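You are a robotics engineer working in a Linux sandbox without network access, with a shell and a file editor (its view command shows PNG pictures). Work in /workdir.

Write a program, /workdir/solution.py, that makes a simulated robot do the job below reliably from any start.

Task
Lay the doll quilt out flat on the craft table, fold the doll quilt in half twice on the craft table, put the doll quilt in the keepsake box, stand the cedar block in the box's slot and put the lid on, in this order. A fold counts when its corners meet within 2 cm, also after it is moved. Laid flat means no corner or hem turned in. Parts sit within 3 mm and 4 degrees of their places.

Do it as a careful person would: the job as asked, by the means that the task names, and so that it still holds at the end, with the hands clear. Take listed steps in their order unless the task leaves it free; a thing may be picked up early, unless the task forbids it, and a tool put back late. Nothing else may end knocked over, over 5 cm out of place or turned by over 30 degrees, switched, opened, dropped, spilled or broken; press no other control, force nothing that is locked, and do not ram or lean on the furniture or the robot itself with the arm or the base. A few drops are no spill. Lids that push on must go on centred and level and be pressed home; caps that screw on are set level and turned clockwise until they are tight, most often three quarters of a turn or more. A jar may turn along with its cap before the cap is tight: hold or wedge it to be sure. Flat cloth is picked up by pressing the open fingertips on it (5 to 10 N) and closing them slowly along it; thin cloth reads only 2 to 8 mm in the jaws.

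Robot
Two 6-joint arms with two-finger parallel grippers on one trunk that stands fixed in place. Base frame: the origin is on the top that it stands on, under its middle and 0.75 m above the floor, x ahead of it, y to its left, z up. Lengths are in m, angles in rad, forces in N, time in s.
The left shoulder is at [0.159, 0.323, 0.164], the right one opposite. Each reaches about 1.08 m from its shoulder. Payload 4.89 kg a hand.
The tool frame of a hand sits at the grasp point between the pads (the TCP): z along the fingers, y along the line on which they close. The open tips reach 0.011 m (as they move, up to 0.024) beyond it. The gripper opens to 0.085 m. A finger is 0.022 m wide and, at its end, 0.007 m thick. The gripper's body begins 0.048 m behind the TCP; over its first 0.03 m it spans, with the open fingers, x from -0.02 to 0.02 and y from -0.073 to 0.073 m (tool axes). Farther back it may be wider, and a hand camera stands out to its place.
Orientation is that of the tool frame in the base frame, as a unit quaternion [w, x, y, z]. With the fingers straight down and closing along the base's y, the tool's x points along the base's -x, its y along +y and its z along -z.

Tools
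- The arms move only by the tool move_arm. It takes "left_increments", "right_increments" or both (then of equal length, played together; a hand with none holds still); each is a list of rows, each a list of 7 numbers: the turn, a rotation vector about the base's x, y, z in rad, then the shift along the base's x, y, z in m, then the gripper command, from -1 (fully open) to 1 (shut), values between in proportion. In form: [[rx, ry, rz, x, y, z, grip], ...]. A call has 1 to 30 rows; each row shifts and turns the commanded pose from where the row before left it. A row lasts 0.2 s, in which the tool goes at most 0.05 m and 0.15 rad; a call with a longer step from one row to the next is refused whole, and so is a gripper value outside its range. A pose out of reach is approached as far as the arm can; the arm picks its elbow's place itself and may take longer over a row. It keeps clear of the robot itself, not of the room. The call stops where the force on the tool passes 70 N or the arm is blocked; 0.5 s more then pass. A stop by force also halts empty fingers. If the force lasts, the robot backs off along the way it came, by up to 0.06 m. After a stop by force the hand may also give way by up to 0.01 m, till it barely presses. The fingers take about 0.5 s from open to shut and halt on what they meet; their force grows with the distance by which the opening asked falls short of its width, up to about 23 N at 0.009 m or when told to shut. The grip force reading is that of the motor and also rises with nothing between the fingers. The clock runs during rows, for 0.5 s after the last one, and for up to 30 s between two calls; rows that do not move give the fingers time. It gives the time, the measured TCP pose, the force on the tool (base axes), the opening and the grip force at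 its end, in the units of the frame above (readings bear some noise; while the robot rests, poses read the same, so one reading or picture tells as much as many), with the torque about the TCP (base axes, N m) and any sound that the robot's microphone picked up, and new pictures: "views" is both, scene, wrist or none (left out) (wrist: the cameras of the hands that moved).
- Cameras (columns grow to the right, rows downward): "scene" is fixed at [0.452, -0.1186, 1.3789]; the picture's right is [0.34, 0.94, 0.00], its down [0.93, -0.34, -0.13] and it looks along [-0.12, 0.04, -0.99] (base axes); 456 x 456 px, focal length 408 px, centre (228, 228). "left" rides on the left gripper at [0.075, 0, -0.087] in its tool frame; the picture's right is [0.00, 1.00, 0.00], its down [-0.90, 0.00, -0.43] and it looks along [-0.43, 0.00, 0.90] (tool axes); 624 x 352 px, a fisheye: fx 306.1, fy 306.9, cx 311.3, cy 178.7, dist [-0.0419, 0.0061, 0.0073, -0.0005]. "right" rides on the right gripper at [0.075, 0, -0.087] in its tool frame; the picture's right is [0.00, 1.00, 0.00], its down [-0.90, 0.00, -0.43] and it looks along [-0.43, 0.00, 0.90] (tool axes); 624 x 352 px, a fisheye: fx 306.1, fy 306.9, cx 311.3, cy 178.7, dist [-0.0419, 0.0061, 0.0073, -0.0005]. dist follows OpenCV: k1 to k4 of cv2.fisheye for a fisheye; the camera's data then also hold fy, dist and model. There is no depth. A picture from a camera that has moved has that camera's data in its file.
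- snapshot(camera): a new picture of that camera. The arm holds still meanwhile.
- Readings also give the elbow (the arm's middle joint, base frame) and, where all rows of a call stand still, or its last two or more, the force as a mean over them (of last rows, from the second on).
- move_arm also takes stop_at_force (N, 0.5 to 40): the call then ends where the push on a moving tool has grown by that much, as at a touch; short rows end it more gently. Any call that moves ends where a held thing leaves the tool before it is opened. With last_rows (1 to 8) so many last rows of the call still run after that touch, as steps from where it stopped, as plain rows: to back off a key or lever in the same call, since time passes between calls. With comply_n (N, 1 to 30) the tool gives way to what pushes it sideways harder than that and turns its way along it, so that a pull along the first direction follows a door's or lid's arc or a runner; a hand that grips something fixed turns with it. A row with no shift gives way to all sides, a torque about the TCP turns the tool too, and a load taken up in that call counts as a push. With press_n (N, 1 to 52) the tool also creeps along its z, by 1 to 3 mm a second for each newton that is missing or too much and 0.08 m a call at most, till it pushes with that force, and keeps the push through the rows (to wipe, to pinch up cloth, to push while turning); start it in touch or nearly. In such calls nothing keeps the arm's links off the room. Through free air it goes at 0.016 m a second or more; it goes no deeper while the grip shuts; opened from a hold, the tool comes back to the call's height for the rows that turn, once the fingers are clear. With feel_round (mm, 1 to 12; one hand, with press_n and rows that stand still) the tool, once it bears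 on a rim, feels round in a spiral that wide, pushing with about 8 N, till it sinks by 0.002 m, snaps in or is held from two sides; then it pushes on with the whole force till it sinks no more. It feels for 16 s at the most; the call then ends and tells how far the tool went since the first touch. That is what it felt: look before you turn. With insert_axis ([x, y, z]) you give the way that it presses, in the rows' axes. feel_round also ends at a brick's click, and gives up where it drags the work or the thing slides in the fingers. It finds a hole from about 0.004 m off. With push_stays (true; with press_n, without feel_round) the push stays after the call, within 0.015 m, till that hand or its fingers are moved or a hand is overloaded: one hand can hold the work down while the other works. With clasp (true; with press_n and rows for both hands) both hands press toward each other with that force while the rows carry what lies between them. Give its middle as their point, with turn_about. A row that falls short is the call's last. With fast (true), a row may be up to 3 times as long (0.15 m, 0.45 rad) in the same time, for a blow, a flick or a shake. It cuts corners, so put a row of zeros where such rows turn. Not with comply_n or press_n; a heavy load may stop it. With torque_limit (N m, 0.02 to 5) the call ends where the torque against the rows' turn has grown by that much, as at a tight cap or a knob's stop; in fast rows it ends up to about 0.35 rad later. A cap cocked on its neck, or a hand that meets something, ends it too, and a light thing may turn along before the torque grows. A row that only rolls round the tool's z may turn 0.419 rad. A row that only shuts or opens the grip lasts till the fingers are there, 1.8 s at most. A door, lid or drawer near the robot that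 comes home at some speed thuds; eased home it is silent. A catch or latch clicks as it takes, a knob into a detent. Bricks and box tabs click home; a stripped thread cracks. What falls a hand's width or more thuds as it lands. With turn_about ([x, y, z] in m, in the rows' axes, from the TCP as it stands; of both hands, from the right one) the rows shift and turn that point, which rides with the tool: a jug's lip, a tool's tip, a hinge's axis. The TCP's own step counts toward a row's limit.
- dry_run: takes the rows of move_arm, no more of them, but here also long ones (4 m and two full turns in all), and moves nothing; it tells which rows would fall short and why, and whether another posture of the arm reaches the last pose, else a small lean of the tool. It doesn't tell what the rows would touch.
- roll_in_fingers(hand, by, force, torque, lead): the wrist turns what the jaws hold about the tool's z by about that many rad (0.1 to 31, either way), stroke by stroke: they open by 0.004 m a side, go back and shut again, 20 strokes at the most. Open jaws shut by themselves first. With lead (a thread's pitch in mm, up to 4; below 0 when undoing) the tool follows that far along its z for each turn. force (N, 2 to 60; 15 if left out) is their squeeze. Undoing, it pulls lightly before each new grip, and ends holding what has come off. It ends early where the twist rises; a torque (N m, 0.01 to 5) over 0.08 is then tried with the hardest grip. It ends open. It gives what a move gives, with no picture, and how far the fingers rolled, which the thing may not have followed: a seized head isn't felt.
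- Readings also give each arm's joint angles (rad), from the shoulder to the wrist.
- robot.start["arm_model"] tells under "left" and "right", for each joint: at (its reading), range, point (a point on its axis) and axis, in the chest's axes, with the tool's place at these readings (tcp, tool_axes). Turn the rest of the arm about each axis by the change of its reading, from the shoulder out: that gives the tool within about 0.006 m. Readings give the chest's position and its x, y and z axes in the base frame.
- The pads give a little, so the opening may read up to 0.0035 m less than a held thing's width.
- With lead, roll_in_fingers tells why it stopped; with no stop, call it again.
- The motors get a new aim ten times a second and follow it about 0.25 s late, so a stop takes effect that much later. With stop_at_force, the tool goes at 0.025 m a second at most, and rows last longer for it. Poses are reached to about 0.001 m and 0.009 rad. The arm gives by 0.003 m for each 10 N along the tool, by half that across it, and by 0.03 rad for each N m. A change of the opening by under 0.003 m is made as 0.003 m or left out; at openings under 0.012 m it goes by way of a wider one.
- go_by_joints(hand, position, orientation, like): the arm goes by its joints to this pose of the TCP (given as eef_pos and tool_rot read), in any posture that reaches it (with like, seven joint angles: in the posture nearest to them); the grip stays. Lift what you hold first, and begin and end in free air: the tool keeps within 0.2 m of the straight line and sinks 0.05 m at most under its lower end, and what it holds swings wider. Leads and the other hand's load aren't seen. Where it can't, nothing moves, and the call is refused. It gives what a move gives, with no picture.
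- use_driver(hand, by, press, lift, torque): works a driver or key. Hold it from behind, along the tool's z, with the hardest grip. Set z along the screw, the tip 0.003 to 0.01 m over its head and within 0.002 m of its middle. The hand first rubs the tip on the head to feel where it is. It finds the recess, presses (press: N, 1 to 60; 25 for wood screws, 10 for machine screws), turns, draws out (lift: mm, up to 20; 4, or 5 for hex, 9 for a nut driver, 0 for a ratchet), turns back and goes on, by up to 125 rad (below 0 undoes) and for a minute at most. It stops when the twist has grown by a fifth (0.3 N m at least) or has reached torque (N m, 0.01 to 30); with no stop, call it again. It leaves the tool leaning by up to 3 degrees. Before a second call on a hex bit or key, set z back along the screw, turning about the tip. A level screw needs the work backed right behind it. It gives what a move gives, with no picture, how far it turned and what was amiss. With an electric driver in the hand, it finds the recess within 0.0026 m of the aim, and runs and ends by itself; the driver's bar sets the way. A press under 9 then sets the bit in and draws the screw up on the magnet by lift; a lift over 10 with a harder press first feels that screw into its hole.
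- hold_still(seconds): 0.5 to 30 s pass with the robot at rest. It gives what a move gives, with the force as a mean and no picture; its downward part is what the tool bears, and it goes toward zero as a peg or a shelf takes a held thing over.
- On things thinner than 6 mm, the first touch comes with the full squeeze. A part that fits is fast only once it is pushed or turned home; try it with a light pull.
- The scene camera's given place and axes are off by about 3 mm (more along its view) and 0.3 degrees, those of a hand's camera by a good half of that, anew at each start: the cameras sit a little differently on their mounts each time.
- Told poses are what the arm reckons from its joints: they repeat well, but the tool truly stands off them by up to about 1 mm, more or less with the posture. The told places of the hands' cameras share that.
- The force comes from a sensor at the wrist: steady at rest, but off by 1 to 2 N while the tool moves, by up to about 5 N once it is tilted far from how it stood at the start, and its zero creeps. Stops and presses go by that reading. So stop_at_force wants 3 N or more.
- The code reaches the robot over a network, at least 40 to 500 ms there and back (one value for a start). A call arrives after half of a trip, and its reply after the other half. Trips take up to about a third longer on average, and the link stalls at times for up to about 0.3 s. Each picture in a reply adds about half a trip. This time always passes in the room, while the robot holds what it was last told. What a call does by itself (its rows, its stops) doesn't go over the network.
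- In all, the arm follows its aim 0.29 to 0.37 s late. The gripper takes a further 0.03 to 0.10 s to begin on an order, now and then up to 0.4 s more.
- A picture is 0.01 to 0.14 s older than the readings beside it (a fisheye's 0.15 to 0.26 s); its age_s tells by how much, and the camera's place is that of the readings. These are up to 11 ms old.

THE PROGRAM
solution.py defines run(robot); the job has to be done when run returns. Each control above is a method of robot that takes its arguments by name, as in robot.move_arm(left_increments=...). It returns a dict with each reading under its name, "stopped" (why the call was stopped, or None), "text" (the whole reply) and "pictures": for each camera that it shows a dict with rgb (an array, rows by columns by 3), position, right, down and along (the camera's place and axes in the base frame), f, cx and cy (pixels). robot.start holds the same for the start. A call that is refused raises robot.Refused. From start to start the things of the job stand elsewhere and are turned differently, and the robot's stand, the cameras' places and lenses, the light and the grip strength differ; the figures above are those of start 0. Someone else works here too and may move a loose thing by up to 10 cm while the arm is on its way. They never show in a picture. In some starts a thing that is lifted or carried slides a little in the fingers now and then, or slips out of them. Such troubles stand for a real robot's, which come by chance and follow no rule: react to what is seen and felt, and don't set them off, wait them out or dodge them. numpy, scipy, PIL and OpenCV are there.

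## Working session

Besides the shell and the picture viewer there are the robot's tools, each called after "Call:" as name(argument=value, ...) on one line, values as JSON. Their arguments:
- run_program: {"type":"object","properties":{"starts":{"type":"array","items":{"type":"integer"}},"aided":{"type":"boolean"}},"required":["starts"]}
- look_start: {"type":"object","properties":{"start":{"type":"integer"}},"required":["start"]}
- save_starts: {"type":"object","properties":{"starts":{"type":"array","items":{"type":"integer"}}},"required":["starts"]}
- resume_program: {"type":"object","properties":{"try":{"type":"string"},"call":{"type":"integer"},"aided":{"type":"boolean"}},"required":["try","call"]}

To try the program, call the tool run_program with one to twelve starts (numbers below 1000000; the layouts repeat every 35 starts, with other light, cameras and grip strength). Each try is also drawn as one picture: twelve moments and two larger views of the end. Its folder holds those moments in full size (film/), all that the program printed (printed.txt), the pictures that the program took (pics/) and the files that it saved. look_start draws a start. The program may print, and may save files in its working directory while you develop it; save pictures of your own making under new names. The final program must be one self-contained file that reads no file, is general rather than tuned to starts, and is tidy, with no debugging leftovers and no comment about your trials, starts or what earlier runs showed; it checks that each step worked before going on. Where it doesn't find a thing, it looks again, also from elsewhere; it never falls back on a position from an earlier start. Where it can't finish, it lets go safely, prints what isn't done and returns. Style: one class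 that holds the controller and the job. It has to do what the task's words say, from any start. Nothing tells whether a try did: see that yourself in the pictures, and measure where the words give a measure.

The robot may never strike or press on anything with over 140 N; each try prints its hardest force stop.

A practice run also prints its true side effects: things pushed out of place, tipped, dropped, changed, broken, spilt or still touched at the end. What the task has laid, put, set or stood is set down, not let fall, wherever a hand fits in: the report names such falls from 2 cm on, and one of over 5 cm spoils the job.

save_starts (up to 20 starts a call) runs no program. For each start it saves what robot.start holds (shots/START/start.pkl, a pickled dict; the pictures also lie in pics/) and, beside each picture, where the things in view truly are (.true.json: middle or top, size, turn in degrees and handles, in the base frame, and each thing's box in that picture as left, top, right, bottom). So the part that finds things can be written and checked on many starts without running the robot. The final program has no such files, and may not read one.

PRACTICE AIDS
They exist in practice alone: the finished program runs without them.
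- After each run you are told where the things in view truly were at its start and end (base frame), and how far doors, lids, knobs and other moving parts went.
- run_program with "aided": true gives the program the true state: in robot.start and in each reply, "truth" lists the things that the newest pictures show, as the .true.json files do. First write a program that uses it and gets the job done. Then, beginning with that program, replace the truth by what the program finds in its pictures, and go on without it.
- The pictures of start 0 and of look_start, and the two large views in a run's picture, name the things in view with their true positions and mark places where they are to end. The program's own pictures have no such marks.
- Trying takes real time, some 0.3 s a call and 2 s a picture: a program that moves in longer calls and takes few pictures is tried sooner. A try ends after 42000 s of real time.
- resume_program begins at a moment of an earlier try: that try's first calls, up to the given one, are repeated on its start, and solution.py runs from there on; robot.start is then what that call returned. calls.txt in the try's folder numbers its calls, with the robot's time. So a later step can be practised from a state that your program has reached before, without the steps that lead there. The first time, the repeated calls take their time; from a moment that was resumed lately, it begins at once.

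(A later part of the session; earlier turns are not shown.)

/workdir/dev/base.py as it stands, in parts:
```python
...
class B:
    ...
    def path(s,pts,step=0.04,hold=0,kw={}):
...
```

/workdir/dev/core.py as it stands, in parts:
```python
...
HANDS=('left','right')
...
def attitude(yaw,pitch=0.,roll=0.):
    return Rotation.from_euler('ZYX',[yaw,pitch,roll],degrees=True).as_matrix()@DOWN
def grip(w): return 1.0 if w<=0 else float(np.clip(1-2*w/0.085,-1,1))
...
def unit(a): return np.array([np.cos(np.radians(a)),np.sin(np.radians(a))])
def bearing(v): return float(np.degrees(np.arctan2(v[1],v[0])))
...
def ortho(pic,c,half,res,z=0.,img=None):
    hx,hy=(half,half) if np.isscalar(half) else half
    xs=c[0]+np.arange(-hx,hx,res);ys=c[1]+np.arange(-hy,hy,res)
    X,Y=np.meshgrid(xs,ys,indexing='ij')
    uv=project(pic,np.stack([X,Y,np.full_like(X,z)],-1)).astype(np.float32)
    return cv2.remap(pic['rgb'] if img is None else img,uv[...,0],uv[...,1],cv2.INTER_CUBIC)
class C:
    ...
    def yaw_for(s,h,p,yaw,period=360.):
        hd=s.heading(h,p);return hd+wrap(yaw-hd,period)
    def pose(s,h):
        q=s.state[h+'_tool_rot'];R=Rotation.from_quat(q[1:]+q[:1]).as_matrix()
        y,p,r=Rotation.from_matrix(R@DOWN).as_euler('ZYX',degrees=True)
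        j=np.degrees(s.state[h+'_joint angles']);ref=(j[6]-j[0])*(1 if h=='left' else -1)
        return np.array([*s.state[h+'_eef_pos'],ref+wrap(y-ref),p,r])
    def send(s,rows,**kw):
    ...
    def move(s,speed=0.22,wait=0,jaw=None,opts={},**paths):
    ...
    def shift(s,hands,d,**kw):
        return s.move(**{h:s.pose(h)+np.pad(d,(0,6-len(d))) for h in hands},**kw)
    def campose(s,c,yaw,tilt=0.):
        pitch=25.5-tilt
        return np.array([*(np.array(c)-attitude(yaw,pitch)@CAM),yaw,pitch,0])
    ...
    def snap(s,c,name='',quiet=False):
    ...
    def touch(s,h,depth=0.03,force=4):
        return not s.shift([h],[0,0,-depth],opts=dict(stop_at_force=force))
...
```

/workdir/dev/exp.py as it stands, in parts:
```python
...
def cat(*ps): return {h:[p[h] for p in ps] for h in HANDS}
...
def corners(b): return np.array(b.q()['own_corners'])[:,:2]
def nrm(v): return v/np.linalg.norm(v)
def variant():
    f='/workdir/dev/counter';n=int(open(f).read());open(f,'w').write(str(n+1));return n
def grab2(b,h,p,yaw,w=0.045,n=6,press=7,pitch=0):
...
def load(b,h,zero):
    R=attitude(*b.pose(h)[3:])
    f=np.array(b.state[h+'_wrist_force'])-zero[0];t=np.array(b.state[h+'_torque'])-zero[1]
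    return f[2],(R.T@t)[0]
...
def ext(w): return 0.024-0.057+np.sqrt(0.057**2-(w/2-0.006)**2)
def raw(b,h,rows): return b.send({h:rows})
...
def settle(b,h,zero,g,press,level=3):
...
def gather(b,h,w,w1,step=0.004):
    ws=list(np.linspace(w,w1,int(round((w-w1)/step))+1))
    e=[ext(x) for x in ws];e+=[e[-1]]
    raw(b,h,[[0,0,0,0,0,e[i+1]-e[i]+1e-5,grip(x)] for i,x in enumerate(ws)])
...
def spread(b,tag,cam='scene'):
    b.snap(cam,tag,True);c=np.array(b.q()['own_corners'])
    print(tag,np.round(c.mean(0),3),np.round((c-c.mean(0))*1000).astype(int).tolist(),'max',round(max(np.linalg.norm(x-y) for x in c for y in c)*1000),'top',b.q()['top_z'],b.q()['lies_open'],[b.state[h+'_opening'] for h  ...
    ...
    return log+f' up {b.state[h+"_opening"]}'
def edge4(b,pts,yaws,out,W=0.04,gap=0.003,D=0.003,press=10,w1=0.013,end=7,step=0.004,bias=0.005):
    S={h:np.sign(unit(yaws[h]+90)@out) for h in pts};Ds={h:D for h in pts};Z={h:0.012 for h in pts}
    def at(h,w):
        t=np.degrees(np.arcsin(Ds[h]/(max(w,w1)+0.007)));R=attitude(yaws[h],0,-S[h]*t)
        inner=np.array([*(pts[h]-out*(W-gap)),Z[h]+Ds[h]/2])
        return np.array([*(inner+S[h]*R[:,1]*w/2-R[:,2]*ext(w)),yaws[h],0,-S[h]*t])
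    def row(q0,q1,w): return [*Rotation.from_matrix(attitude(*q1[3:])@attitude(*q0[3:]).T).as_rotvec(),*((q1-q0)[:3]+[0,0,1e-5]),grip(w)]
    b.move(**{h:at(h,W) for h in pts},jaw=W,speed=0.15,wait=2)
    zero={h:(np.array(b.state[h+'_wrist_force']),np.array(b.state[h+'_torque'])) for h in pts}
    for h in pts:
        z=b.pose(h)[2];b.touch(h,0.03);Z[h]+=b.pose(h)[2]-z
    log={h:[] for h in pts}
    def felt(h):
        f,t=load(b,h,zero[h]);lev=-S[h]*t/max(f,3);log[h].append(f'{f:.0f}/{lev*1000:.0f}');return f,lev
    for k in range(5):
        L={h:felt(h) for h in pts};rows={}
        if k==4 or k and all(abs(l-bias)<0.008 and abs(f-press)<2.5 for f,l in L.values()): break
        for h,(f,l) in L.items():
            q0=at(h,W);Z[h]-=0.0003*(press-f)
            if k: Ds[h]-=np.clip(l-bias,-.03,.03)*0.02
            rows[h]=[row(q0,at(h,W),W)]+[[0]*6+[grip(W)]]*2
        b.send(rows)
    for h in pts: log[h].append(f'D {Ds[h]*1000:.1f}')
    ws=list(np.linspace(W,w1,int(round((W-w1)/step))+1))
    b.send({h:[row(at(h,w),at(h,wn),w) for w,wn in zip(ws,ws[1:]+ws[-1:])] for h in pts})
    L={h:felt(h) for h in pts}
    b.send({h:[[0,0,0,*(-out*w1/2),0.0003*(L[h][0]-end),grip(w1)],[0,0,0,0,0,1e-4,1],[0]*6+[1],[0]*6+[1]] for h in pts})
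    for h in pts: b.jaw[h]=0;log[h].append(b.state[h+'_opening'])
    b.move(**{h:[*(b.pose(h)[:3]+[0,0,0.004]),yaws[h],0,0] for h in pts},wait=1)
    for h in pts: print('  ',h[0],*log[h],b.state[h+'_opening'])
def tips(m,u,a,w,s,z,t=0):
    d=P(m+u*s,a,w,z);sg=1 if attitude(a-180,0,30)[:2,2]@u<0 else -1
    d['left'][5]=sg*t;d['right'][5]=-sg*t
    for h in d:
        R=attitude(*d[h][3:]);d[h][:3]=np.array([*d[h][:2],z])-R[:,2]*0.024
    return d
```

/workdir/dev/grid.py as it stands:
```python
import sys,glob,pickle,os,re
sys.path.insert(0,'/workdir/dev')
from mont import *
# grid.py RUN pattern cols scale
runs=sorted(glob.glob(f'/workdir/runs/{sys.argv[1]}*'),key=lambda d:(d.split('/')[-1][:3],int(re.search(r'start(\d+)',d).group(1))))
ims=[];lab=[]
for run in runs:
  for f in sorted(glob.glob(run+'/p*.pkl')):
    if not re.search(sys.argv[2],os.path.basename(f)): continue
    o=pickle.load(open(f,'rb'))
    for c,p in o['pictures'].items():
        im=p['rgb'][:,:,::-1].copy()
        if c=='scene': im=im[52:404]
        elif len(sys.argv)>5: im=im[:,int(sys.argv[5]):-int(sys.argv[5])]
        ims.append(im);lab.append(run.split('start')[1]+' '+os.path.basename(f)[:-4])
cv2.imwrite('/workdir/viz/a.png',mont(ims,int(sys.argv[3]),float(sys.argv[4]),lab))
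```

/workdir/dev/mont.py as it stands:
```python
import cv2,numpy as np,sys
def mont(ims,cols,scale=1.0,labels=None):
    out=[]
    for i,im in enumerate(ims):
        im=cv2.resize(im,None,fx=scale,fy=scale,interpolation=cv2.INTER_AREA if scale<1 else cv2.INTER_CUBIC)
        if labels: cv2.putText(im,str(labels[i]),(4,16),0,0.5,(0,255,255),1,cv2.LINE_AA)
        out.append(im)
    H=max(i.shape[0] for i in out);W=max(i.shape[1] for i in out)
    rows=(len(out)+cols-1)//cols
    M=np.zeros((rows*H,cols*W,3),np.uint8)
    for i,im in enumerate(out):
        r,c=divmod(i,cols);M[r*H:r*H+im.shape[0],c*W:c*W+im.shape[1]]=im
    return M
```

View /workdir/viz/a.png

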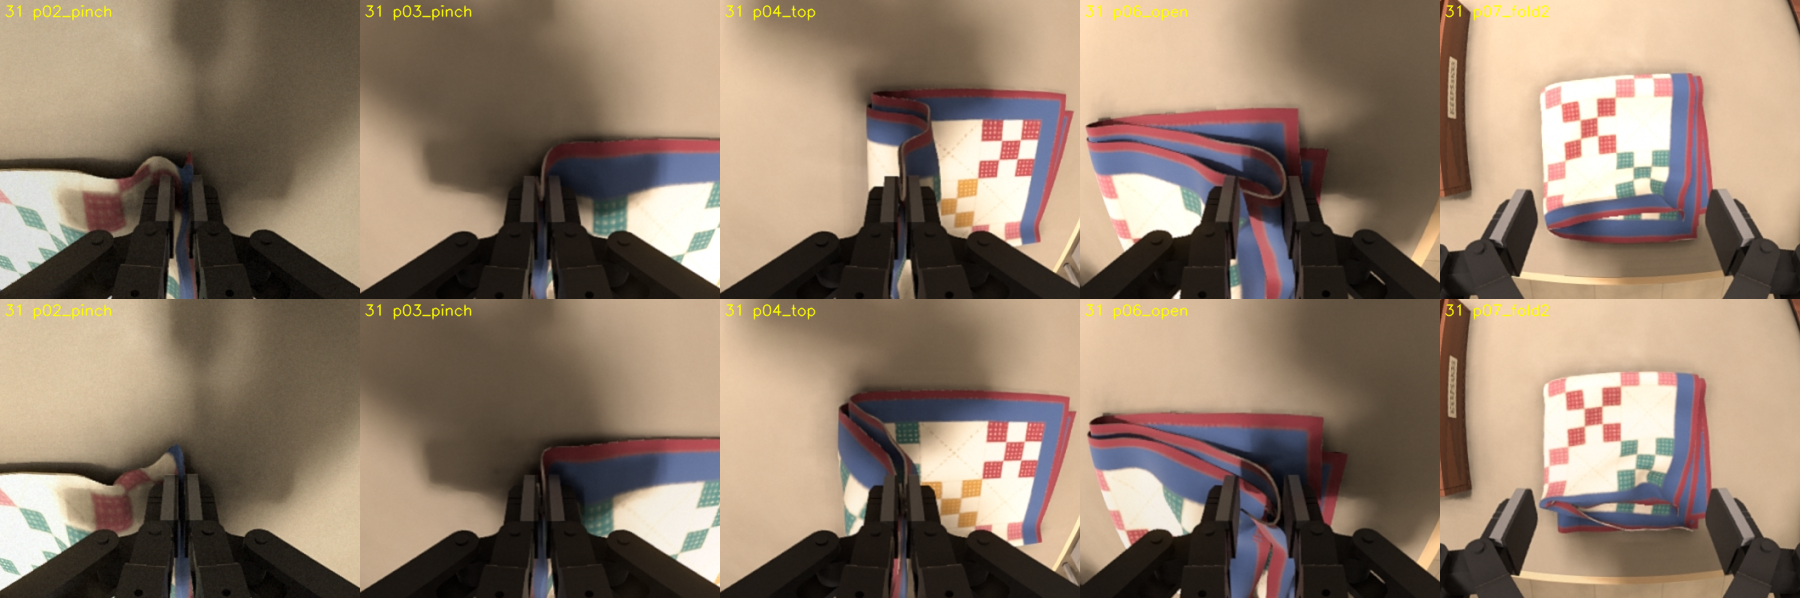

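```bash
cd /workdir; python - <<'E'
import sys,glob,pickle;sys.path.insert(0,'dev')
from mont import *
ims=[]
for r in ['046','047']:
  for n,(y0,x0) in [('05',(130,220)),('06',(130,220)),('07',(150,280))]:
    p=next(iter(pickle.load(open(glob.glob(f'runs/{r}*/p{n}*.pkl')[0],'rb'))['pictures'].values()))
    im=p['rgb'][y0:y0+150,x0:x0+190,::-1].astype(np.float32)/255
    ims.append((im**0.7*255).astype(np.uint8))
cv2.imwrite('viz/a.png',mont(ims,3,2.8))
E
```

```text
(no output)
```

View /workdir/viz/a.png

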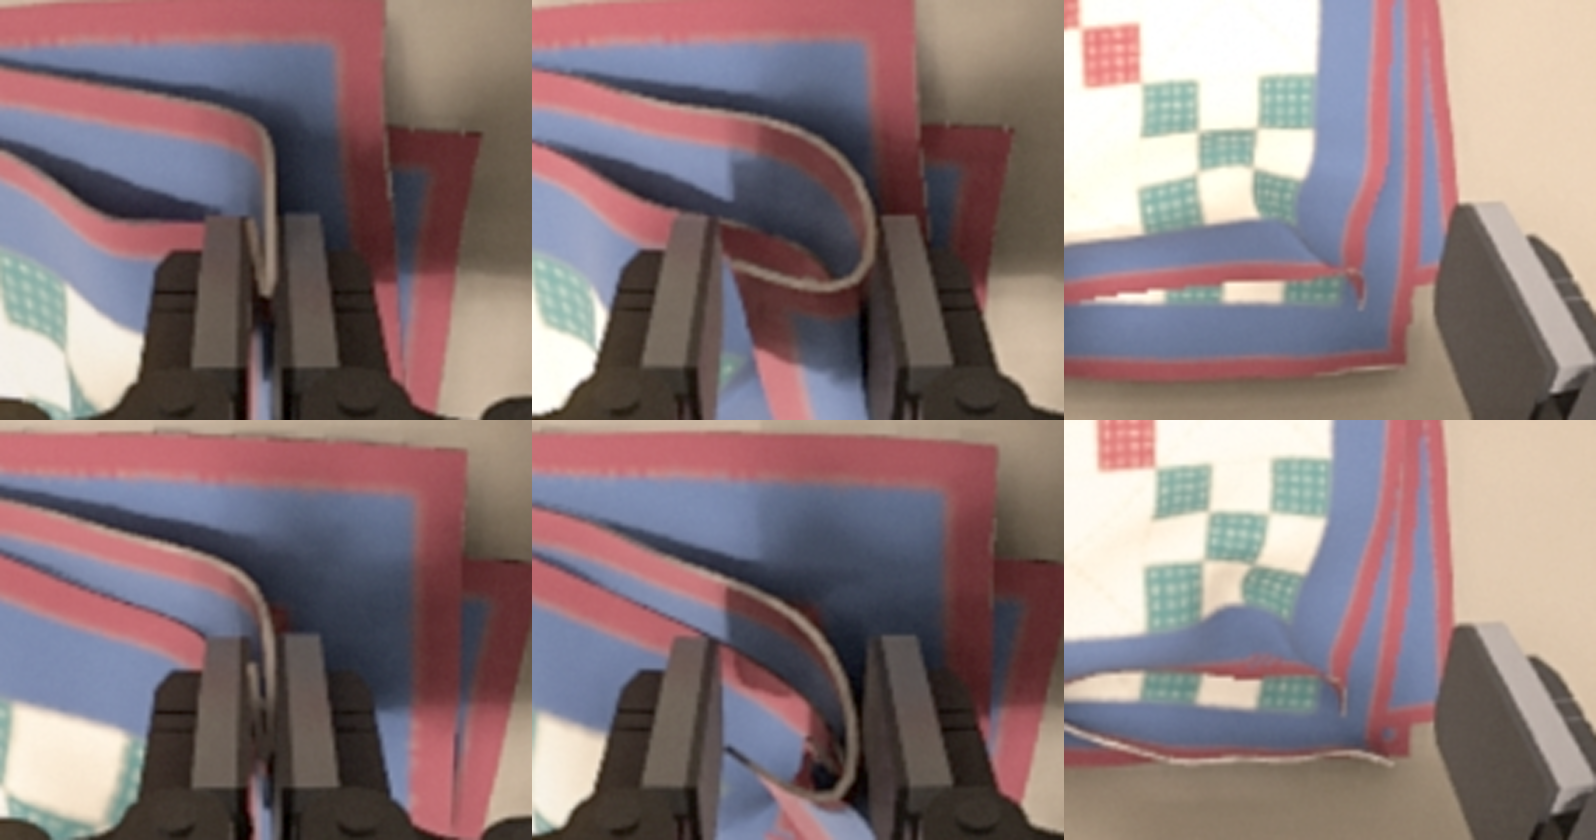

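```bash
cd /workdir
python - <<'E'
s=open('/workdir/dev/exp.py').read()
s=s.replace("end=7,step=0.004,bias=0.005):","end=7,step=0.004,bias=0.005,hold=0.):")
s=s.replace("""    b.send({h:[[0,0,0,*(-out*w1/2),0.0003*(L[h][0]-end),grip(w1)],[0,0,0,0,0,1e-4,1],[0]*6+[1],[0]*6+[1]] for h in pts})
    for h in pts: b.jaw[h]=0;log[h].append(b.state[h+'_opening'])""","""    g=grip(hold)
    b.send({h:[[0,0,0,*(-out*(w1-max(hold,.003))/2),0.0003*(L[h][0]-end),grip(w1)],[0]*6+[grip(w1)],[0,0,0,0,0,1e-4,g],[0]*6+[g],[0]*6+[g]] for h in pts})
    for h in pts: b.jaw[h]=hold;log[h]+=[b.state[h+'_opening'],b.state[h+'_gripper_force']]""")
s=s.replace("print('  ',h[0],*log[h],b.state[h+'_opening'])","print('  ',h[0],*log[h][-5:],b.state[h+'_opening'])")
open('/workdir/dev/exp.py','w').write(s)
E
cat > solution.py <<'E'
import sys;sys.path.insert(0,'/workdir/dev')
from exp import *
def run(robot):
    b=C(robot);b.snap('left','s',True);h='left'
    c=corners(b);o=np.argsort(c[:,0]);n=c[o[:2]];f=c[o[2:]];n=n[np.argmax(n[:,1])];f=f[np.argmax(f[:,1])]
    u=nrm(f-n);v=np.array([-u[1],u[0]])
    T=[(n+(f-n)*t,v,W,hold) for t,W,hold in [(.5,.036,.009),(.3,.036,.0075),(.7,.036,.006),(.1,.044,.006),(.9,.030,.006)]]
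    T+=[(n-v*0.1-u*0.002,-u,.036,.005),(f-v*0.1+u*0.007,u,.036,.007)]
    for p,out,W,hold in T:
        y=b.yaw_for(h,p,bearing(out)-90,180);print(W,hold,end='')
        b.move(left=[*p,0.09,y],jaw=0.04)
        edge4(b,{h:p},{h:y},out,W,hold=hold);b.snap(h,'pinch',True)
        q=b.pose(h);b.shift([h],[*(-out*0.025),0.035],speed=0.1);b.snap(h,'up',True)
        b.move(left=q,speed=0.1);b.shift([h],[*(out*0.018),0.002],jaw=0.06,wait=2);b.shift([h],[0,0,0.05]);b.snap(h,'rel',True)
    b.move(left=b.campose([0.43,0.1,0.27],90),jaw=0.085);spread(b,'end','left')
E
```

```text
(no output)
```

Call:
resume_program(try="027_start31", call=94, aided=true)

```text
start 31: the program ran to its end; ended at 341 s after 116 calls; force stops 0; side effects: none; picture: runs/048_start31/film.png
truly, at the start (base frame, m): doll quilt middle [0.408, 0.044, 0.021], its own corners [[0.422, 0.023, 0.001], [0.496, 0.139, 0.018], [0.42, 0.165, 0.001], [0.329, -0.071, 0.002]], 26% lying open; craft table top [0.29, 0.1, 0.0], turned 90.0 degrees; keepsake box top [0.452, -0.285, 0.006], turned -174.0 degrees; keepsake box middle [0.454, -0.303, 0.032], turned -174.0 degrees; cedar block middle [0.608, 0.41, 0.03], turned 37.0 degrees; keepsake box lid middle [0.354, 0.48, 0.022], turned -83.0 degrees; cedar block board middle [0.624, 0.384, 0.004], turned 94.0 degrees
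truly, at the end (base frame, m): doll quilt middle [0.419, 0.063, 0.003], its own corners [[0.596, 0.164, 0.001], [0.255, 0.14, 0.001], [0.236, 0.13, 0.008], [0.598, 0.148, 0.001]], 48% lying open; craft table top [0.29, 0.1, 0.0], turned 90.0 degrees; keepsake box top [0.452, -0.285, 0.006], turned -174.0 degrees; keepsake box middle [0.454, -0.303, 0.032], turned -174.0 degrees; cedar block middle [0.608, 0.41, 0.03], turned 37.0 degrees; keepsake box lid middle [0.354, 0.48, 0.022], turned -83.0 degrees; cedar block board middle [0.624, 0.384, 0.004], turned 94.0 degrees
0.036 0.009   l 9/12 D 2.1 8/1 0.0089 1.8 0.0089
0.036 0.0075   l 8/1 D 2.4 9/2 0.0032 4.7 0.0067
0.036 0.006   stopped stopped in row 7 (left hand): the held thing left the tool; the commanded pose is now the measured one
   l 10/11 D 2.9 2/-23 0.0057 0.0 0.0057
   stopped stopped in row 3 (left hand): the held thing left the tool; the commanded pose is now the measured one
0.044 0.006   l 12/11 D 2.5 11/1 0.0065 4.6 0.0057
0.03 0.006   l 9/12 D 2.4 10/8 0.0049 0.4 0.0043
   stopped stopped in row 1 (left hand): the held thing left the tool; the commanded pose is now the measured one
0.036 0.005   l 12/15 D 1.9 11/11 0.0049 3.0 0.0049
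0.036 0.007   l 8/13 D 2.8 7/10 0.0049 4.4 0.0073
   stopped stopped in row 3 (left hand): the held thing left the tool; the commanded pose is now the measured one
end [0.421 0.146 0.003] [[175, 18, -2], [-166, -6, -2], [-185, -16, 5], [177, 2, -2]] max 363 top 0.021 0.48 [0.0848, 0.0853]
```

```bash
cd /workdir; python - <<'E'
import sys,glob,pickle;sys.path.insert(0,'dev')
from mont import *
ims=[]
for t in ['pinch','up','rel']:
  for f in sorted(glob.glob(f'runs/048*/p*_{t}.pkl')):
    p=next(iter(pickle.load(open(f,'rb'))['pictures'].values()))
    im=p['rgb'][100:250,237:387,::-1].astype(np.float32)/255
    ims.append((im**0.7*255).astype(np.uint8))
cv2.imwrite('viz/a.png',mont(ims,7,1.75))
E
```

```text
(no output)
```

View /workdir/viz/a.png

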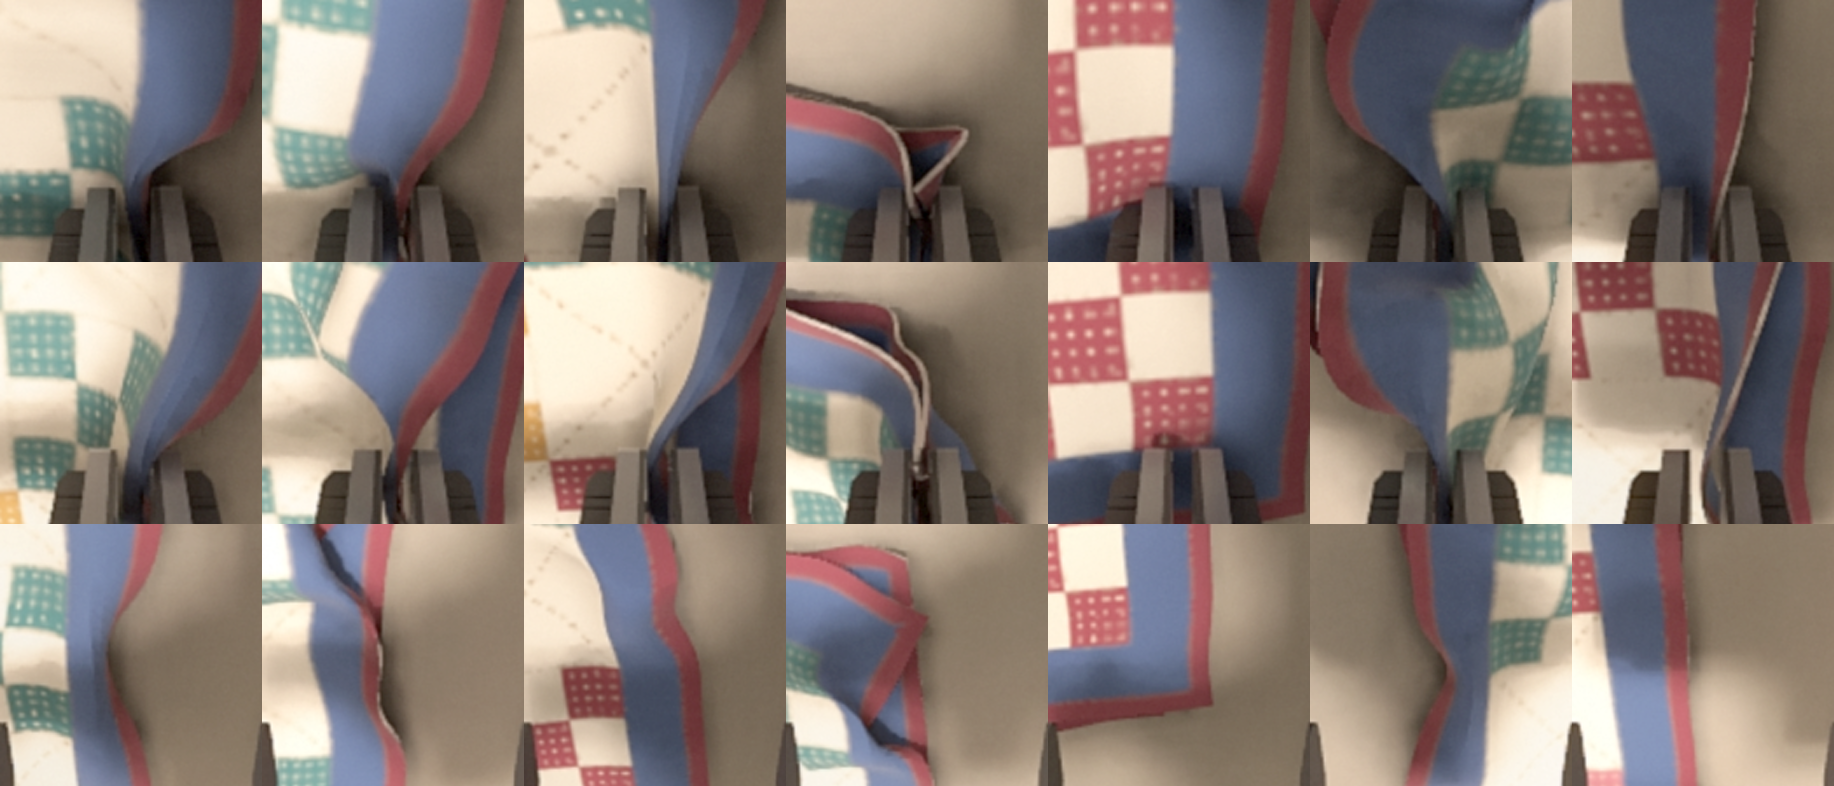

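```bash
cd /workdir; tail -3 runs/042_start31/calls.txt | cut -c1-150
cat > solution.py <<'E'
import sys;sys.path.insert(0,'/workdir/dev')
from exp import *
def run(robot):
    b=C(robot);b.move(left=b.campose([0.40,0.06,0.25],0),jaw=0.085);p=b.snap('left','s',True);spread(b,'start','left')
    # crease edge from the picture
    o=ortho(p,(0.33,0.06),(0.08,0.12),0.001,0.008).astype(int);m=(np.abs(o-o[2,120]).sum(2)>70)
    X=lambda y:0.25+np.argmax(m[:,int((y+0.06)*1000)])/1000
    pl=np.array([X(0.135),0.135]);pr=np.array([X(-0.008),-0.008]);print(pl,pr)
    v=nrm(pl-pr);u=np.array([v[1],-v[0]]);a=bearing(v)
    k=variant();W=[0.040,0.052][k]
    b.move(left=[*pl,0.1,a-180],right=[*pr,0.1,a],jaw=W)
    edge4(b,dict(left=pl,right=pr),dict(left=a-180,right=a),-u,W,D=0.005,gap=0.004)
    b.snap('right','pinch',True);spread(b,'pinch','left')
    m=(pl+pr)/2+u*(W-0.003);w=0.0715
    Q=lambda s,z,t=0:tips(m,u,a,w,s,z,t)
    b.move(**cat(Q(0.02,0.04),Q(0.12,0.15),Q(0.13,0.2)),speed=0.12);spread(b,'hang','left')
    b.move(**cat(Q(0.12,0.15),Q(0.03,0.03),Q(0,0.014),Q(-0.02,0.014)),speed=0.1)
    spread(b,'down','left')
    b.shift(HANDS,[0,0,0],jaw=0.025,wait=2)
    b.shift(HANDS,[*(-u*0.04),0.015],speed=0.08)
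    b.shift(HANDS,[0,0,0.1])
    b.move(right=[0.4,-0.35,0.3,90],jaw=0.085)
    b.move(left=b.campose([0.40,0.06,0.25],0),jaw=0.085)
    spread(b,'end','left')
E
echo 0 > dev/counter
```

```text
117 219.4 s move_arm
118 222.8 s move_arm
119 223.0 s snapshot
```

Call:
resume_program(try="042_start31", call=118, aided=true)

```text
start 31: the program ran to its end; ended at 270 s after 26 calls; force stops 0; side effects: none; picture: runs/049_start31/film.png
truly, at the start (base frame, m): doll quilt middle [0.408, 0.044, 0.021], its own corners [[0.422, 0.023, 0.001], [0.496, 0.139, 0.018], [0.42, 0.165, 0.001], [0.329, -0.071, 0.002]], 26% lying open; craft table top [0.29, 0.1, 0.0], turned 90.0 degrees; keepsake box top [0.452, -0.285, 0.006], turned -174.0 degrees; keepsake box middle [0.454, -0.303, 0.032], turned -174.0 degrees; cedar block middle [0.608, 0.41, 0.03], turned 37.0 degrees; keepsake box lid middle [0.354, 0.48, 0.022], turned -83.0 degrees; cedar block board middle [0.624, 0.384, 0.004], turned 94.0 degrees
truly, at the end (base frame, m): doll quilt middle [0.366, 0.065, 0.007], its own corners [[0.451, 0.162, 0.002], [0.412, 0.161, 0.001], [0.439, 0.162, 0.001], [0.454, 0.146, 0.001]], 24% lying open; craft table top [0.29, 0.1, 0.0], turned 90.0 degrees; keepsake box top [0.452, -0.285, 0.006], turned -174.0 degrees; keepsake box middle [0.454, -0.303, 0.032], turned -174.0 degrees; cedar block middle [0.608, 0.41, 0.03], turned 37.0 degrees; keepsake box lid middle [0.354, 0.48, 0.022], turned -83.0 degrees; cedar block board middle [0.624, 0.384, 0.004], turned 94.0 degrees
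start [0.486 0.152 0.003] [[-6, 7, 0], [-13, 4, -2], [6, 1, -2], [13, -12, 3]] max 31 top 0.022 0.28 [0.0853, 0.0853]
[0.293 0.135] [ 0.299 -0.008]
   l 9/19 D 4.4 8/24 0.0073 11.1 0.0059
   r 8/30 D 3.6 8/12 0.0081 13.1 0.0035
pinch [0.484 0.151 0.003] [[-10, 5, 1], [-9, 6, -2], [9, 4, -2], [9, -14, 3]] max 27 top 0.027 0.24 [0.0059, 0.0035]
hang [0.458 0.15  0.034] [[4, 8, 16], [-13, -2, -2], [-2, 8, -7], [10, -13, -6]] max 32 top 0.22 0.05 [0.0049, 0.0032]
down [0.44  0.158 0.002] [[11, 5, 1], [-27, 4, -1], [0, 5, -1], [15, -13, 0]] max 45 top 0.036 0.22 [0.0049, 0.0032]
end [0.439 0.158 0.001] [[12, 4, 1], [-27, 3, 0], [0, 4, 0], [15, -12, 0]] max 45 top 0.028 0.24 [0.0853, 0.0853]
```

Call:
resume_program(try="042_start31", call=118, aided=true)

```text
start 31: the program ran to its end; ended at 266 s after 26 calls; force stops 0; side effects: none; picture: runs/050_start31/film.png
truly, at the start (base frame, m): doll quilt middle [0.408, 0.044, 0.021], its own corners [[0.422, 0.023, 0.001], [0.496, 0.139, 0.018], [0.42, 0.165, 0.001], [0.329, -0.071, 0.002]], 26% lying open; craft table top [0.29, 0.1, 0.0], turned 90.0 degrees; keepsake box top [0.452, -0.285, 0.006], turned -174.0 degrees; keepsake box middle [0.454, -0.303, 0.032], turned -174.0 degrees; cedar block middle [0.608, 0.41, 0.03], turned 37.0 degrees; keepsake box lid middle [0.354, 0.48, 0.022], turned -83.0 degrees; cedar block board middle [0.624, 0.384, 0.004], turned 94.0 degrees
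truly, at the end (base frame, m): doll quilt middle [0.402, 0.038, 0.013], its own corners [[0.477, 0.157, 0.001], [0.444, 0.144, 0.001], [0.503, 0.055, 0.001], [0.502, 0.041, 0.006]], 28% lying open; craft table top [0.29, 0.1, 0.0], turned 90.0 degrees; keepsake box top [0.452, -0.285, 0.006], turned -174.0 degrees; keepsake box middle [0.454, -0.303, 0.032], turned -174.0 degrees; cedar block middle [0.608, 0.41, 0.03], turned 37.0 degrees; keepsake box lid middle [0.354, 0.48, 0.022], turned -83.0 degrees; cedar block board middle [0.624, 0.384, 0.004], turned 94.0 degrees
start [0.486 0.152 0.003] [[-6, 7, 0], [-13, 4, -2], [6, 1, -2], [13, -12, 3]] max 31 top 0.022 0.28 [0.0853, 0.0853]
[0.293 0.135] [ 0.299 -0.008]
   l 10/13 D 4.6 12/8 0.0143 23.9 0.014
   r 11/18 D 3.7 12/18 0.014 24.2 0.0135
pinch [0.49  0.153 0.003] [[-10, 7, -1], [-10, 3, -2], [9, 1, -2], [10, -10, 4]] max 27 top 0.031 0.24 [0.014, 0.0135]
hang [0.483 0.105 0.021] [[-16, 54, 28], [-25, 46, 10], [21, -44, -20], [20, -57, -18]] max 125 top 0.218 0.09 [0.014, 0.0135]
down [0.481 0.099 0.002] [[-4, 57, -1], [-37, 45, -1], [22, -44, -1], [20, -58, 4]] max 118 top 0.052 0.26 [0.014, 0.0135]
end [0.482 0.099 0.002] [[-5, 58, -1], [-37, 45, -1], [22, -44, -1], [21, -58, 4]] max 119 top 0.053 0.28 [0.0853, 0.0848]
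```

```bash
cd /workdir; ls runs | tail -2; python dev/grid.py '0[45][90]' 'p0[23457]' 5 0.85 100 >/dev/null; python - <<'E'
import sys,glob,pickle;sys.path.insert(0,'dev')
from mont import *
ims=[]
for r in sorted(glob.glob('runs/*'))[-2:]:
  for n in (2,3,4,5,7):
    p=next(iter(pickle.load(open(glob.glob(f'{r}/p{n:02d}*.pkl')[0],'rb'))['pictures'].values()))
    im=p['rgb'][20:320,162:462,::-1].astype(np.float32)/255
    ims.append((im**0.8*255).astype(np.uint8))
cv2.imwrite('viz/a.png',mont(ims,5,1.2))
E
```

```text
049_start31
050_start31
```

View /workdir/viz/a.png

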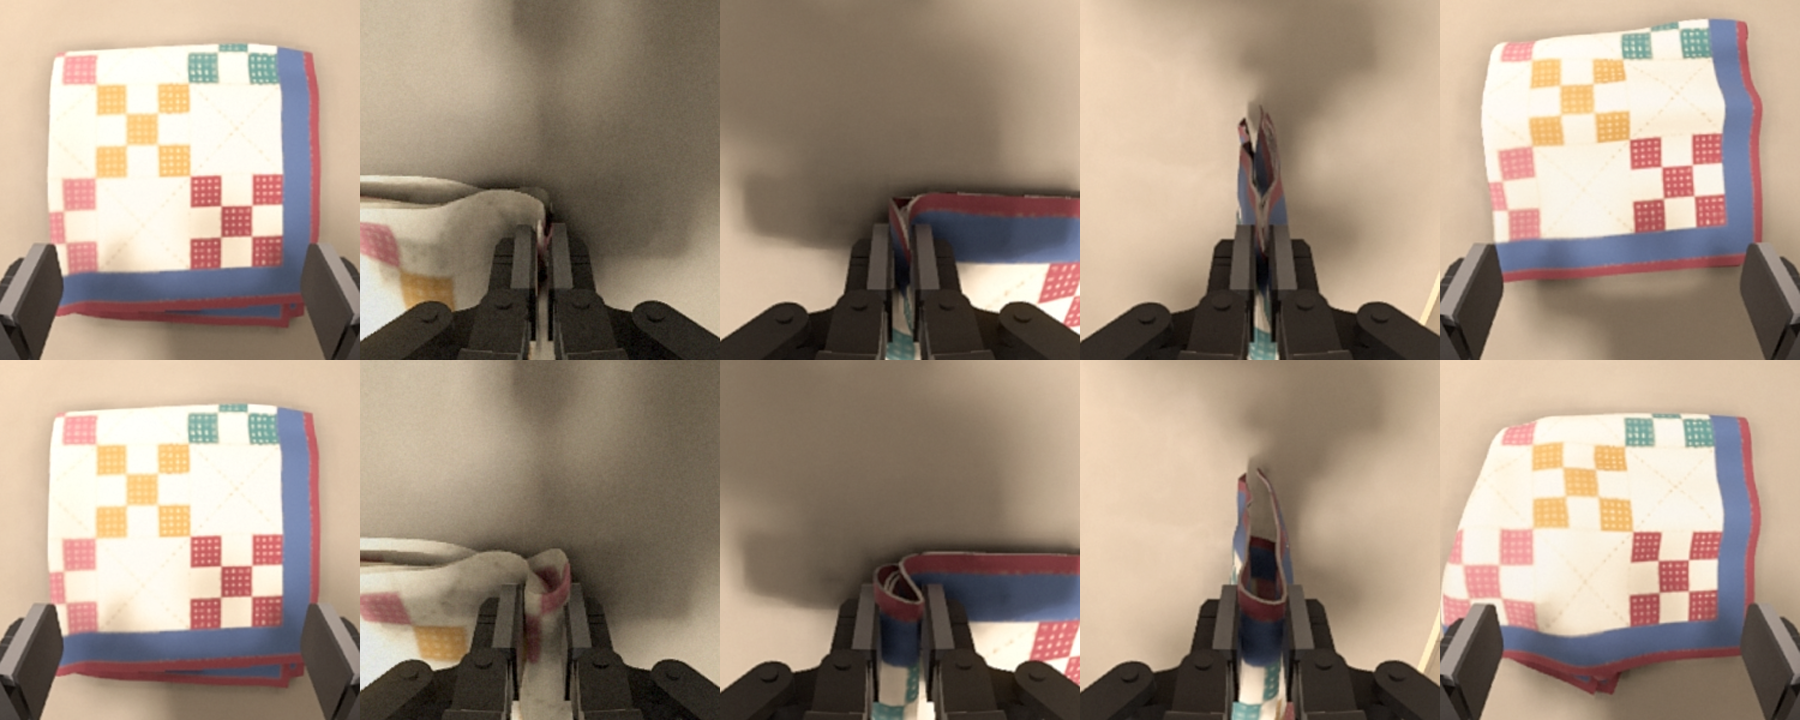

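```bash
cd /workdir
cat >> dev/exp.py <<'E'
def hump(b,h,p,yaw,W=0.064,w1=0.04,press=6):
    b.move(**{h:[*p,ext(W)+0.016,yaw]},jaw=W,speed=0.15,wait=2)
    zero=np.array(b.state[h+'_wrist_force']),np.array(b.state[h+'_torque'])
    b.touch(h,0.04);settle(b,h,zero,grip(W),press);z=b.pose(h)[2]-ext(W)
    gather(b,h,W,w1);b.jaw[h]=w1
    b.shift([h],[0,0,0.006],wait=1);b.shift([h],[0,0,0.05])
    return z
def tipat(p,z,yaw,out,roll,w):
    # pose with the pad edge of the outer finger at (p,z)
    s=np.sign(unit(yaw+90)@out);R=attitude(yaw,0,-s*roll)
    return np.array([*(np.array([*p,z])-s*R[:,1]*w/2-R[:,2]*ext(w)),yaw,0,-s*roll])
def rowof(q0,q1,w): return [*Rotation.from_matrix(attitude(*q1[3:])@attitude(*q0[3:]).T).as_rotvec(),*((q1-q0)[:3]+[0,0,1e-5]),grip(w)]
def scoop(b,h,p,yaw,out,slide,depth=0.02,roll=45,W=0.042,z=0.0065):
    b.move(**{h:[tipat(p+out*0.02,0.05,yaw,out,roll,W),tipat(p+out*0.015,z,yaw,out,roll,W)]},jaw=W,speed=0.12,wait=1);b.snap(h,'before',True)
    p=p-out*depth
    b.move(**{h:[tipat(p,z,yaw,out,roll,W),tipat(p+slide,z,yaw,out,roll,W)]},speed=0.04,wait=1);b.snap(h,'in',True);f=b.state[h+'_wrist_force']
    ws=list(np.linspace(W,0.012,5))+[0.003]
    Q=[tipat(p+slide,z+0.001,yaw,out,roll,w) for w in ws]
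    raw(b,h,[rowof(q0,q1,w) for q0,q1,w in zip(Q[:-1],Q[1:],ws)]+[[0]*6+[1]]*3);b.jaw[h]=0
    b.snap(h,'shut',True);print(h,f,b.state[h+'_opening'],b.state[h+'_wrist_force'])
E
cat > solution.py <<'E'
import sys;sys.path.insert(0,'/workdir/dev')
from exp import *
def run(robot):
    b=C(robot);b.snap('left','s',True)
    c=corners(b);o=np.argsort(c[:,0]);n=c[o[:2]].mean(0);f=c[o[2:]].mean(0)
    u=nrm(f-n);v=np.array([-u[1],u[0]]);a=bearing(v)
    h='left';b.move(left=[*(f-v*0.05),0.1,a-90],jaw=0.064)
    print(hump(b,h,f-u*0.014-v*0.045,a-90));spread(b,'hump','left')
    scoop(b,h,f-v*0.045,a-180,u,v*0.015);spread(b,'held','left')
    b.shift([h],[*(-u*0.03),0.035]);spread(b,'up','left')
E
```

```text
(no output)
```

Call:
resume_program(try="027_start31", call=94, aided=true)

```text
start 31: the program ran to its end; ended at 206 s after 19 calls; force stops 0; side effects: none; picture: runs/051_start31/film.png
truly, at the start (base frame, m): doll quilt middle [0.408, 0.044, 0.021], its own corners [[0.422, 0.023, 0.001], [0.496, 0.139, 0.018], [0.42, 0.165, 0.001], [0.329, -0.071, 0.002]], 26% lying open; craft table top [0.29, 0.1, 0.0], turned 90.0 degrees; keepsake box top [0.452, -0.285, 0.006], turned -174.0 degrees; keepsake box middle [0.454, -0.303, 0.032], turned -174.0 degrees; cedar block middle [0.608, 0.41, 0.03], turned 37.0 degrees; keepsake box lid middle [0.354, 0.48, 0.022], turned -83.0 degrees; cedar block board middle [0.624, 0.384, 0.004], turned 94.0 degrees
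truly, at the end (base frame, m): doll quilt middle [0.425, 0.072, 0.003], its own corners [[0.595, 0.175, 0.003], [0.243, 0.156, 0.004], [0.241, 0.155, 0.003], [0.611, 0.165, 0.001]], 51% lying open; craft table top [0.29, 0.1, 0.0], turned 90.0 degrees; keepsake box top [0.452, -0.285, 0.006], turned -174.0 degrees; keepsake box middle [0.454, -0.303, 0.032], turned -174.0 degrees; cedar block middle [0.608, 0.41, 0.03], turned 37.0 degrees; keepsake box lid middle [0.354, 0.48, 0.022], turned -83.0 degrees; cedar block board middle [0.624, 0.384, 0.004], turned 94.0 degrees
0.002375252588110409
hump [0.426 0.16  0.003] [[180, 9, 0], [-183, -5, 1], [-185, -6, 0], [187, 2, -2]] max 372 top 0.016 0.51 [0.0392, 0.0853]
left [2.2, -1.5, -2.4] 0.0 [2.0, -1.8, -1.7]
held [0.422 0.162 0.003] [[172, 11, -1], [-180, -7, 1], [-182, -8, 0], [188, 3, -2]] max 370 top 0.019 0.51 [0.0, 0.0853]
up [0.422 0.163 0.003] [[172, 12, 0], [-180, -7, 1], [-182, -8, 0], [188, 2, -2]] max 370 top 0.019 0.51 [0.0, 0.0853]
```

```bash
cd /workdir; cat > dev/crop.py <<'E'
import sys,glob,pickle,re;sys.path.insert(0,'/workdir/dev')
from mont import *
# crop.py NRUNS ids cols scale half
ims=[];lab=[];H=int(sys.argv[5]) if len(sys.argv)>5 else 150
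for r in sorted(glob.glob('/workdir/runs/*'))[-int(sys.argv[1]):]:
  for n in sys.argv[2].split(','):
   for f in glob.glob(f'{r}/p{int(n):02d}*.pkl'):
    p=next(iter(pickle.load(open(f,'rb'))['pictures'].values()))
    im=p['rgb'][max(0,190-H):190+H,312-H:312+H,::-1].astype(np.float32)/255
    ims.append((im**0.8*255).astype(np.uint8));lab.append(f.split('/')[-1][:-4])
cv2.imwrite('/workdir/viz/a.png',mont(ims,int(sys.argv[3]),float(sys.argv[4]),lab))
E
python dev/crop.py 1 2,3,4,5,7 5 1.2
```

```text
(no output)
```

View /workdir/viz/a.png

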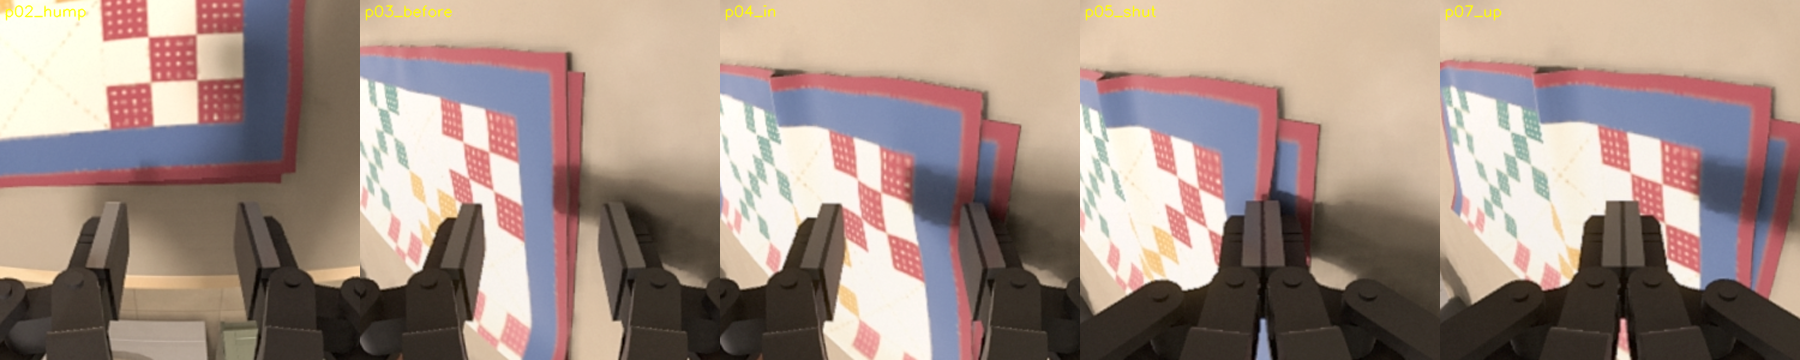

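```bash
cd /workdir; cat > solution.py <<'E'
import sys;sys.path.insert(0,'/workdir/dev')
from exp import *
def run(robot):
    b=C(robot);b.snap('left','s',True)
    c=corners(b);o=np.argsort(c[:,0]);n=c[o[:2]].mean(0);f=c[o[2:]].mean(0)
    u=nrm(f-n);v=np.array([-u[1],u[0]]);a=bearing(v)
    k=variant();w1=[0.05,0.025][k]
    h='left';b.move(left=[*(f-v*0.09),0.1,a-90],jaw=0.085)
    print(hump(b,h,f-u*0.014-v*0.09,a-90,W=0.085,w1=w1));spread(b,'hump','left')
    scoop(b,h,f-v*0.09,a-180,u,v*0.065,W=0.055);spread(b,'held','left')
    b.shift([h],[*(-u*0.03),0.035]);spread(b,'up','left')
E
echo 0 > dev/counter
```

```text
(no output)
```

Call:
resume_program(try="027_start31", call=94, aided=true)

```text
start 31: the program ran to its end; ended at 207 s after 18 calls; force stops 0; side effects: doll quilt is still touched; picture: runs/052_start31/film.png
truly, at the start (base frame, m): doll quilt middle [0.408, 0.044, 0.021], its own corners [[0.422, 0.023, 0.001], [0.496, 0.139, 0.018], [0.42, 0.165, 0.001], [0.329, -0.071, 0.002]], 26% lying open; craft table top [0.29, 0.1, 0.0], turned 90.0 degrees; keepsake box top [0.452, -0.285, 0.006], turned -174.0 degrees; keepsake box middle [0.454, -0.303, 0.032], turned -174.0 degrees; cedar block middle [0.608, 0.41, 0.03], turned 37.0 degrees; keepsake box lid middle [0.354, 0.48, 0.022], turned -83.0 degrees; cedar block board middle [0.624, 0.384, 0.004], turned 94.0 degrees
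truly, at the end (base frame, m): doll quilt middle [0.425, 0.073, 0.004], its own corners [[0.581, 0.163, 0.041], [0.245, 0.156, 0.005], [0.243, 0.155, 0.003], [0.61, 0.168, 0.001]], 51% lying open; craft table top [0.29, 0.1, 0.0], turned 90.0 degrees; keepsake box top [0.452, -0.285, 0.006], turned -174.0 degrees; keepsake box middle [0.454, -0.303, 0.032], turned -174.0 degrees; cedar block middle [0.608, 0.41, 0.03], turned 37.0 degrees; keepsake box lid middle [0.354, 0.48, 0.022], turned -83.0 degrees; cedar block board middle [0.624, 0.384, 0.004], turned 94.0 degrees
0.0025192964880645166
hump [0.43  0.148 0.003] [[184, -6, -1], [-186, 9, 1], [-188, 8, 0], [190, -12, -2]] max 378 top 0.022 0.49 [0.0491, 0.0853]
left [2.3, -2.2, -2.2] 0.0019 [2.2, -1.2, -1.5]
held [0.426 0.162 0.005] [[178, 8, 7], [-180, -6, 0], [-182, -7, -2], [184, 6, -4]] max 367 top 0.017 0.51 [0.0019, 0.0853]
up [0.42  0.16  0.012] [[161, 3, 28], [-175, -5, -8], [-177, -6, -10], [190, 8, -12]] max 367 top 0.053 0.51 [0.0019, 0.0853]
```

Call:
resume_program(try="027_start31", call=94, aided=true)

```text
start 31: the program ran to its end; ended at 210 s after 18 calls; force stops 0; side effects: doll quilt is still touched; picture: runs/053_start31/film.png
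truly, at the start (base frame, m): doll quilt middle [0.408, 0.044, 0.021], its own corners [[0.422, 0.023, 0.001], [0.496, 0.139, 0.018], [0.42, 0.165, 0.001], [0.329, -0.071, 0.002]], 26% lying open; craft table top [0.29, 0.1, 0.0], turned 90.0 degrees; keepsake box top [0.452, -0.285, 0.006], turned -174.0 degrees; keepsake box middle [0.454, -0.303, 0.032], turned -174.0 degrees; cedar block middle [0.608, 0.41, 0.03], turned 37.0 degrees; keepsake box lid middle [0.354, 0.48, 0.022], turned -83.0 degrees; cedar block board middle [0.624, 0.384, 0.004], turned 94.0 degrees
truly, at the end (base frame, m): doll quilt middle [0.425, 0.069, 0.004], its own corners [[0.572, 0.159, 0.052], [0.247, 0.157, 0.004], [0.245, 0.156, 0.003], [0.614, 0.153, 0.001]], 50% lying open; craft table top [0.29, 0.1, 0.0], turned 90.0 degrees; keepsake box top [0.452, -0.285, 0.006], turned -174.0 degrees; keepsake box middle [0.454, -0.303, 0.032], turned -174.0 degrees; cedar block middle [0.608, 0.41, 0.03], turned 37.0 degrees; keepsake box lid middle [0.354, 0.48, 0.022], turned -83.0 degrees; cedar block board middle [0.624, 0.384, 0.004], turned 94.0 degrees
0.0025192964880645166
hump [0.432 0.145 0.003] [[184, -13, 1], [-184, 12, 1], [-186, 11, 0], [188, -12, -2]] max 375 top 0.023 0.47 [0.024, 0.0853]
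left [2.3, -1.6, -2.0] 0.0019 [2.5, -1.5, -1.2]
held [0.427 0.156 0.006] [[175, 3, 12], [-180, 1, -2], [-182, 0, -3], [187, -3, -6]] max 369 top 0.02 0.5 [0.0019, 0.0853]
up [0.42  0.156 0.015] [[152, 3, 37], [-172, 1, -11], [-174, 0, -12], [194, -3, -14]] max 369 top 0.054 0.5 [0.0019, 0.0853]
```

```bash
cd /workdir; python dev/crop.py 2 2,3,4,5,7 5 1.2
```

```text
(no output)
```

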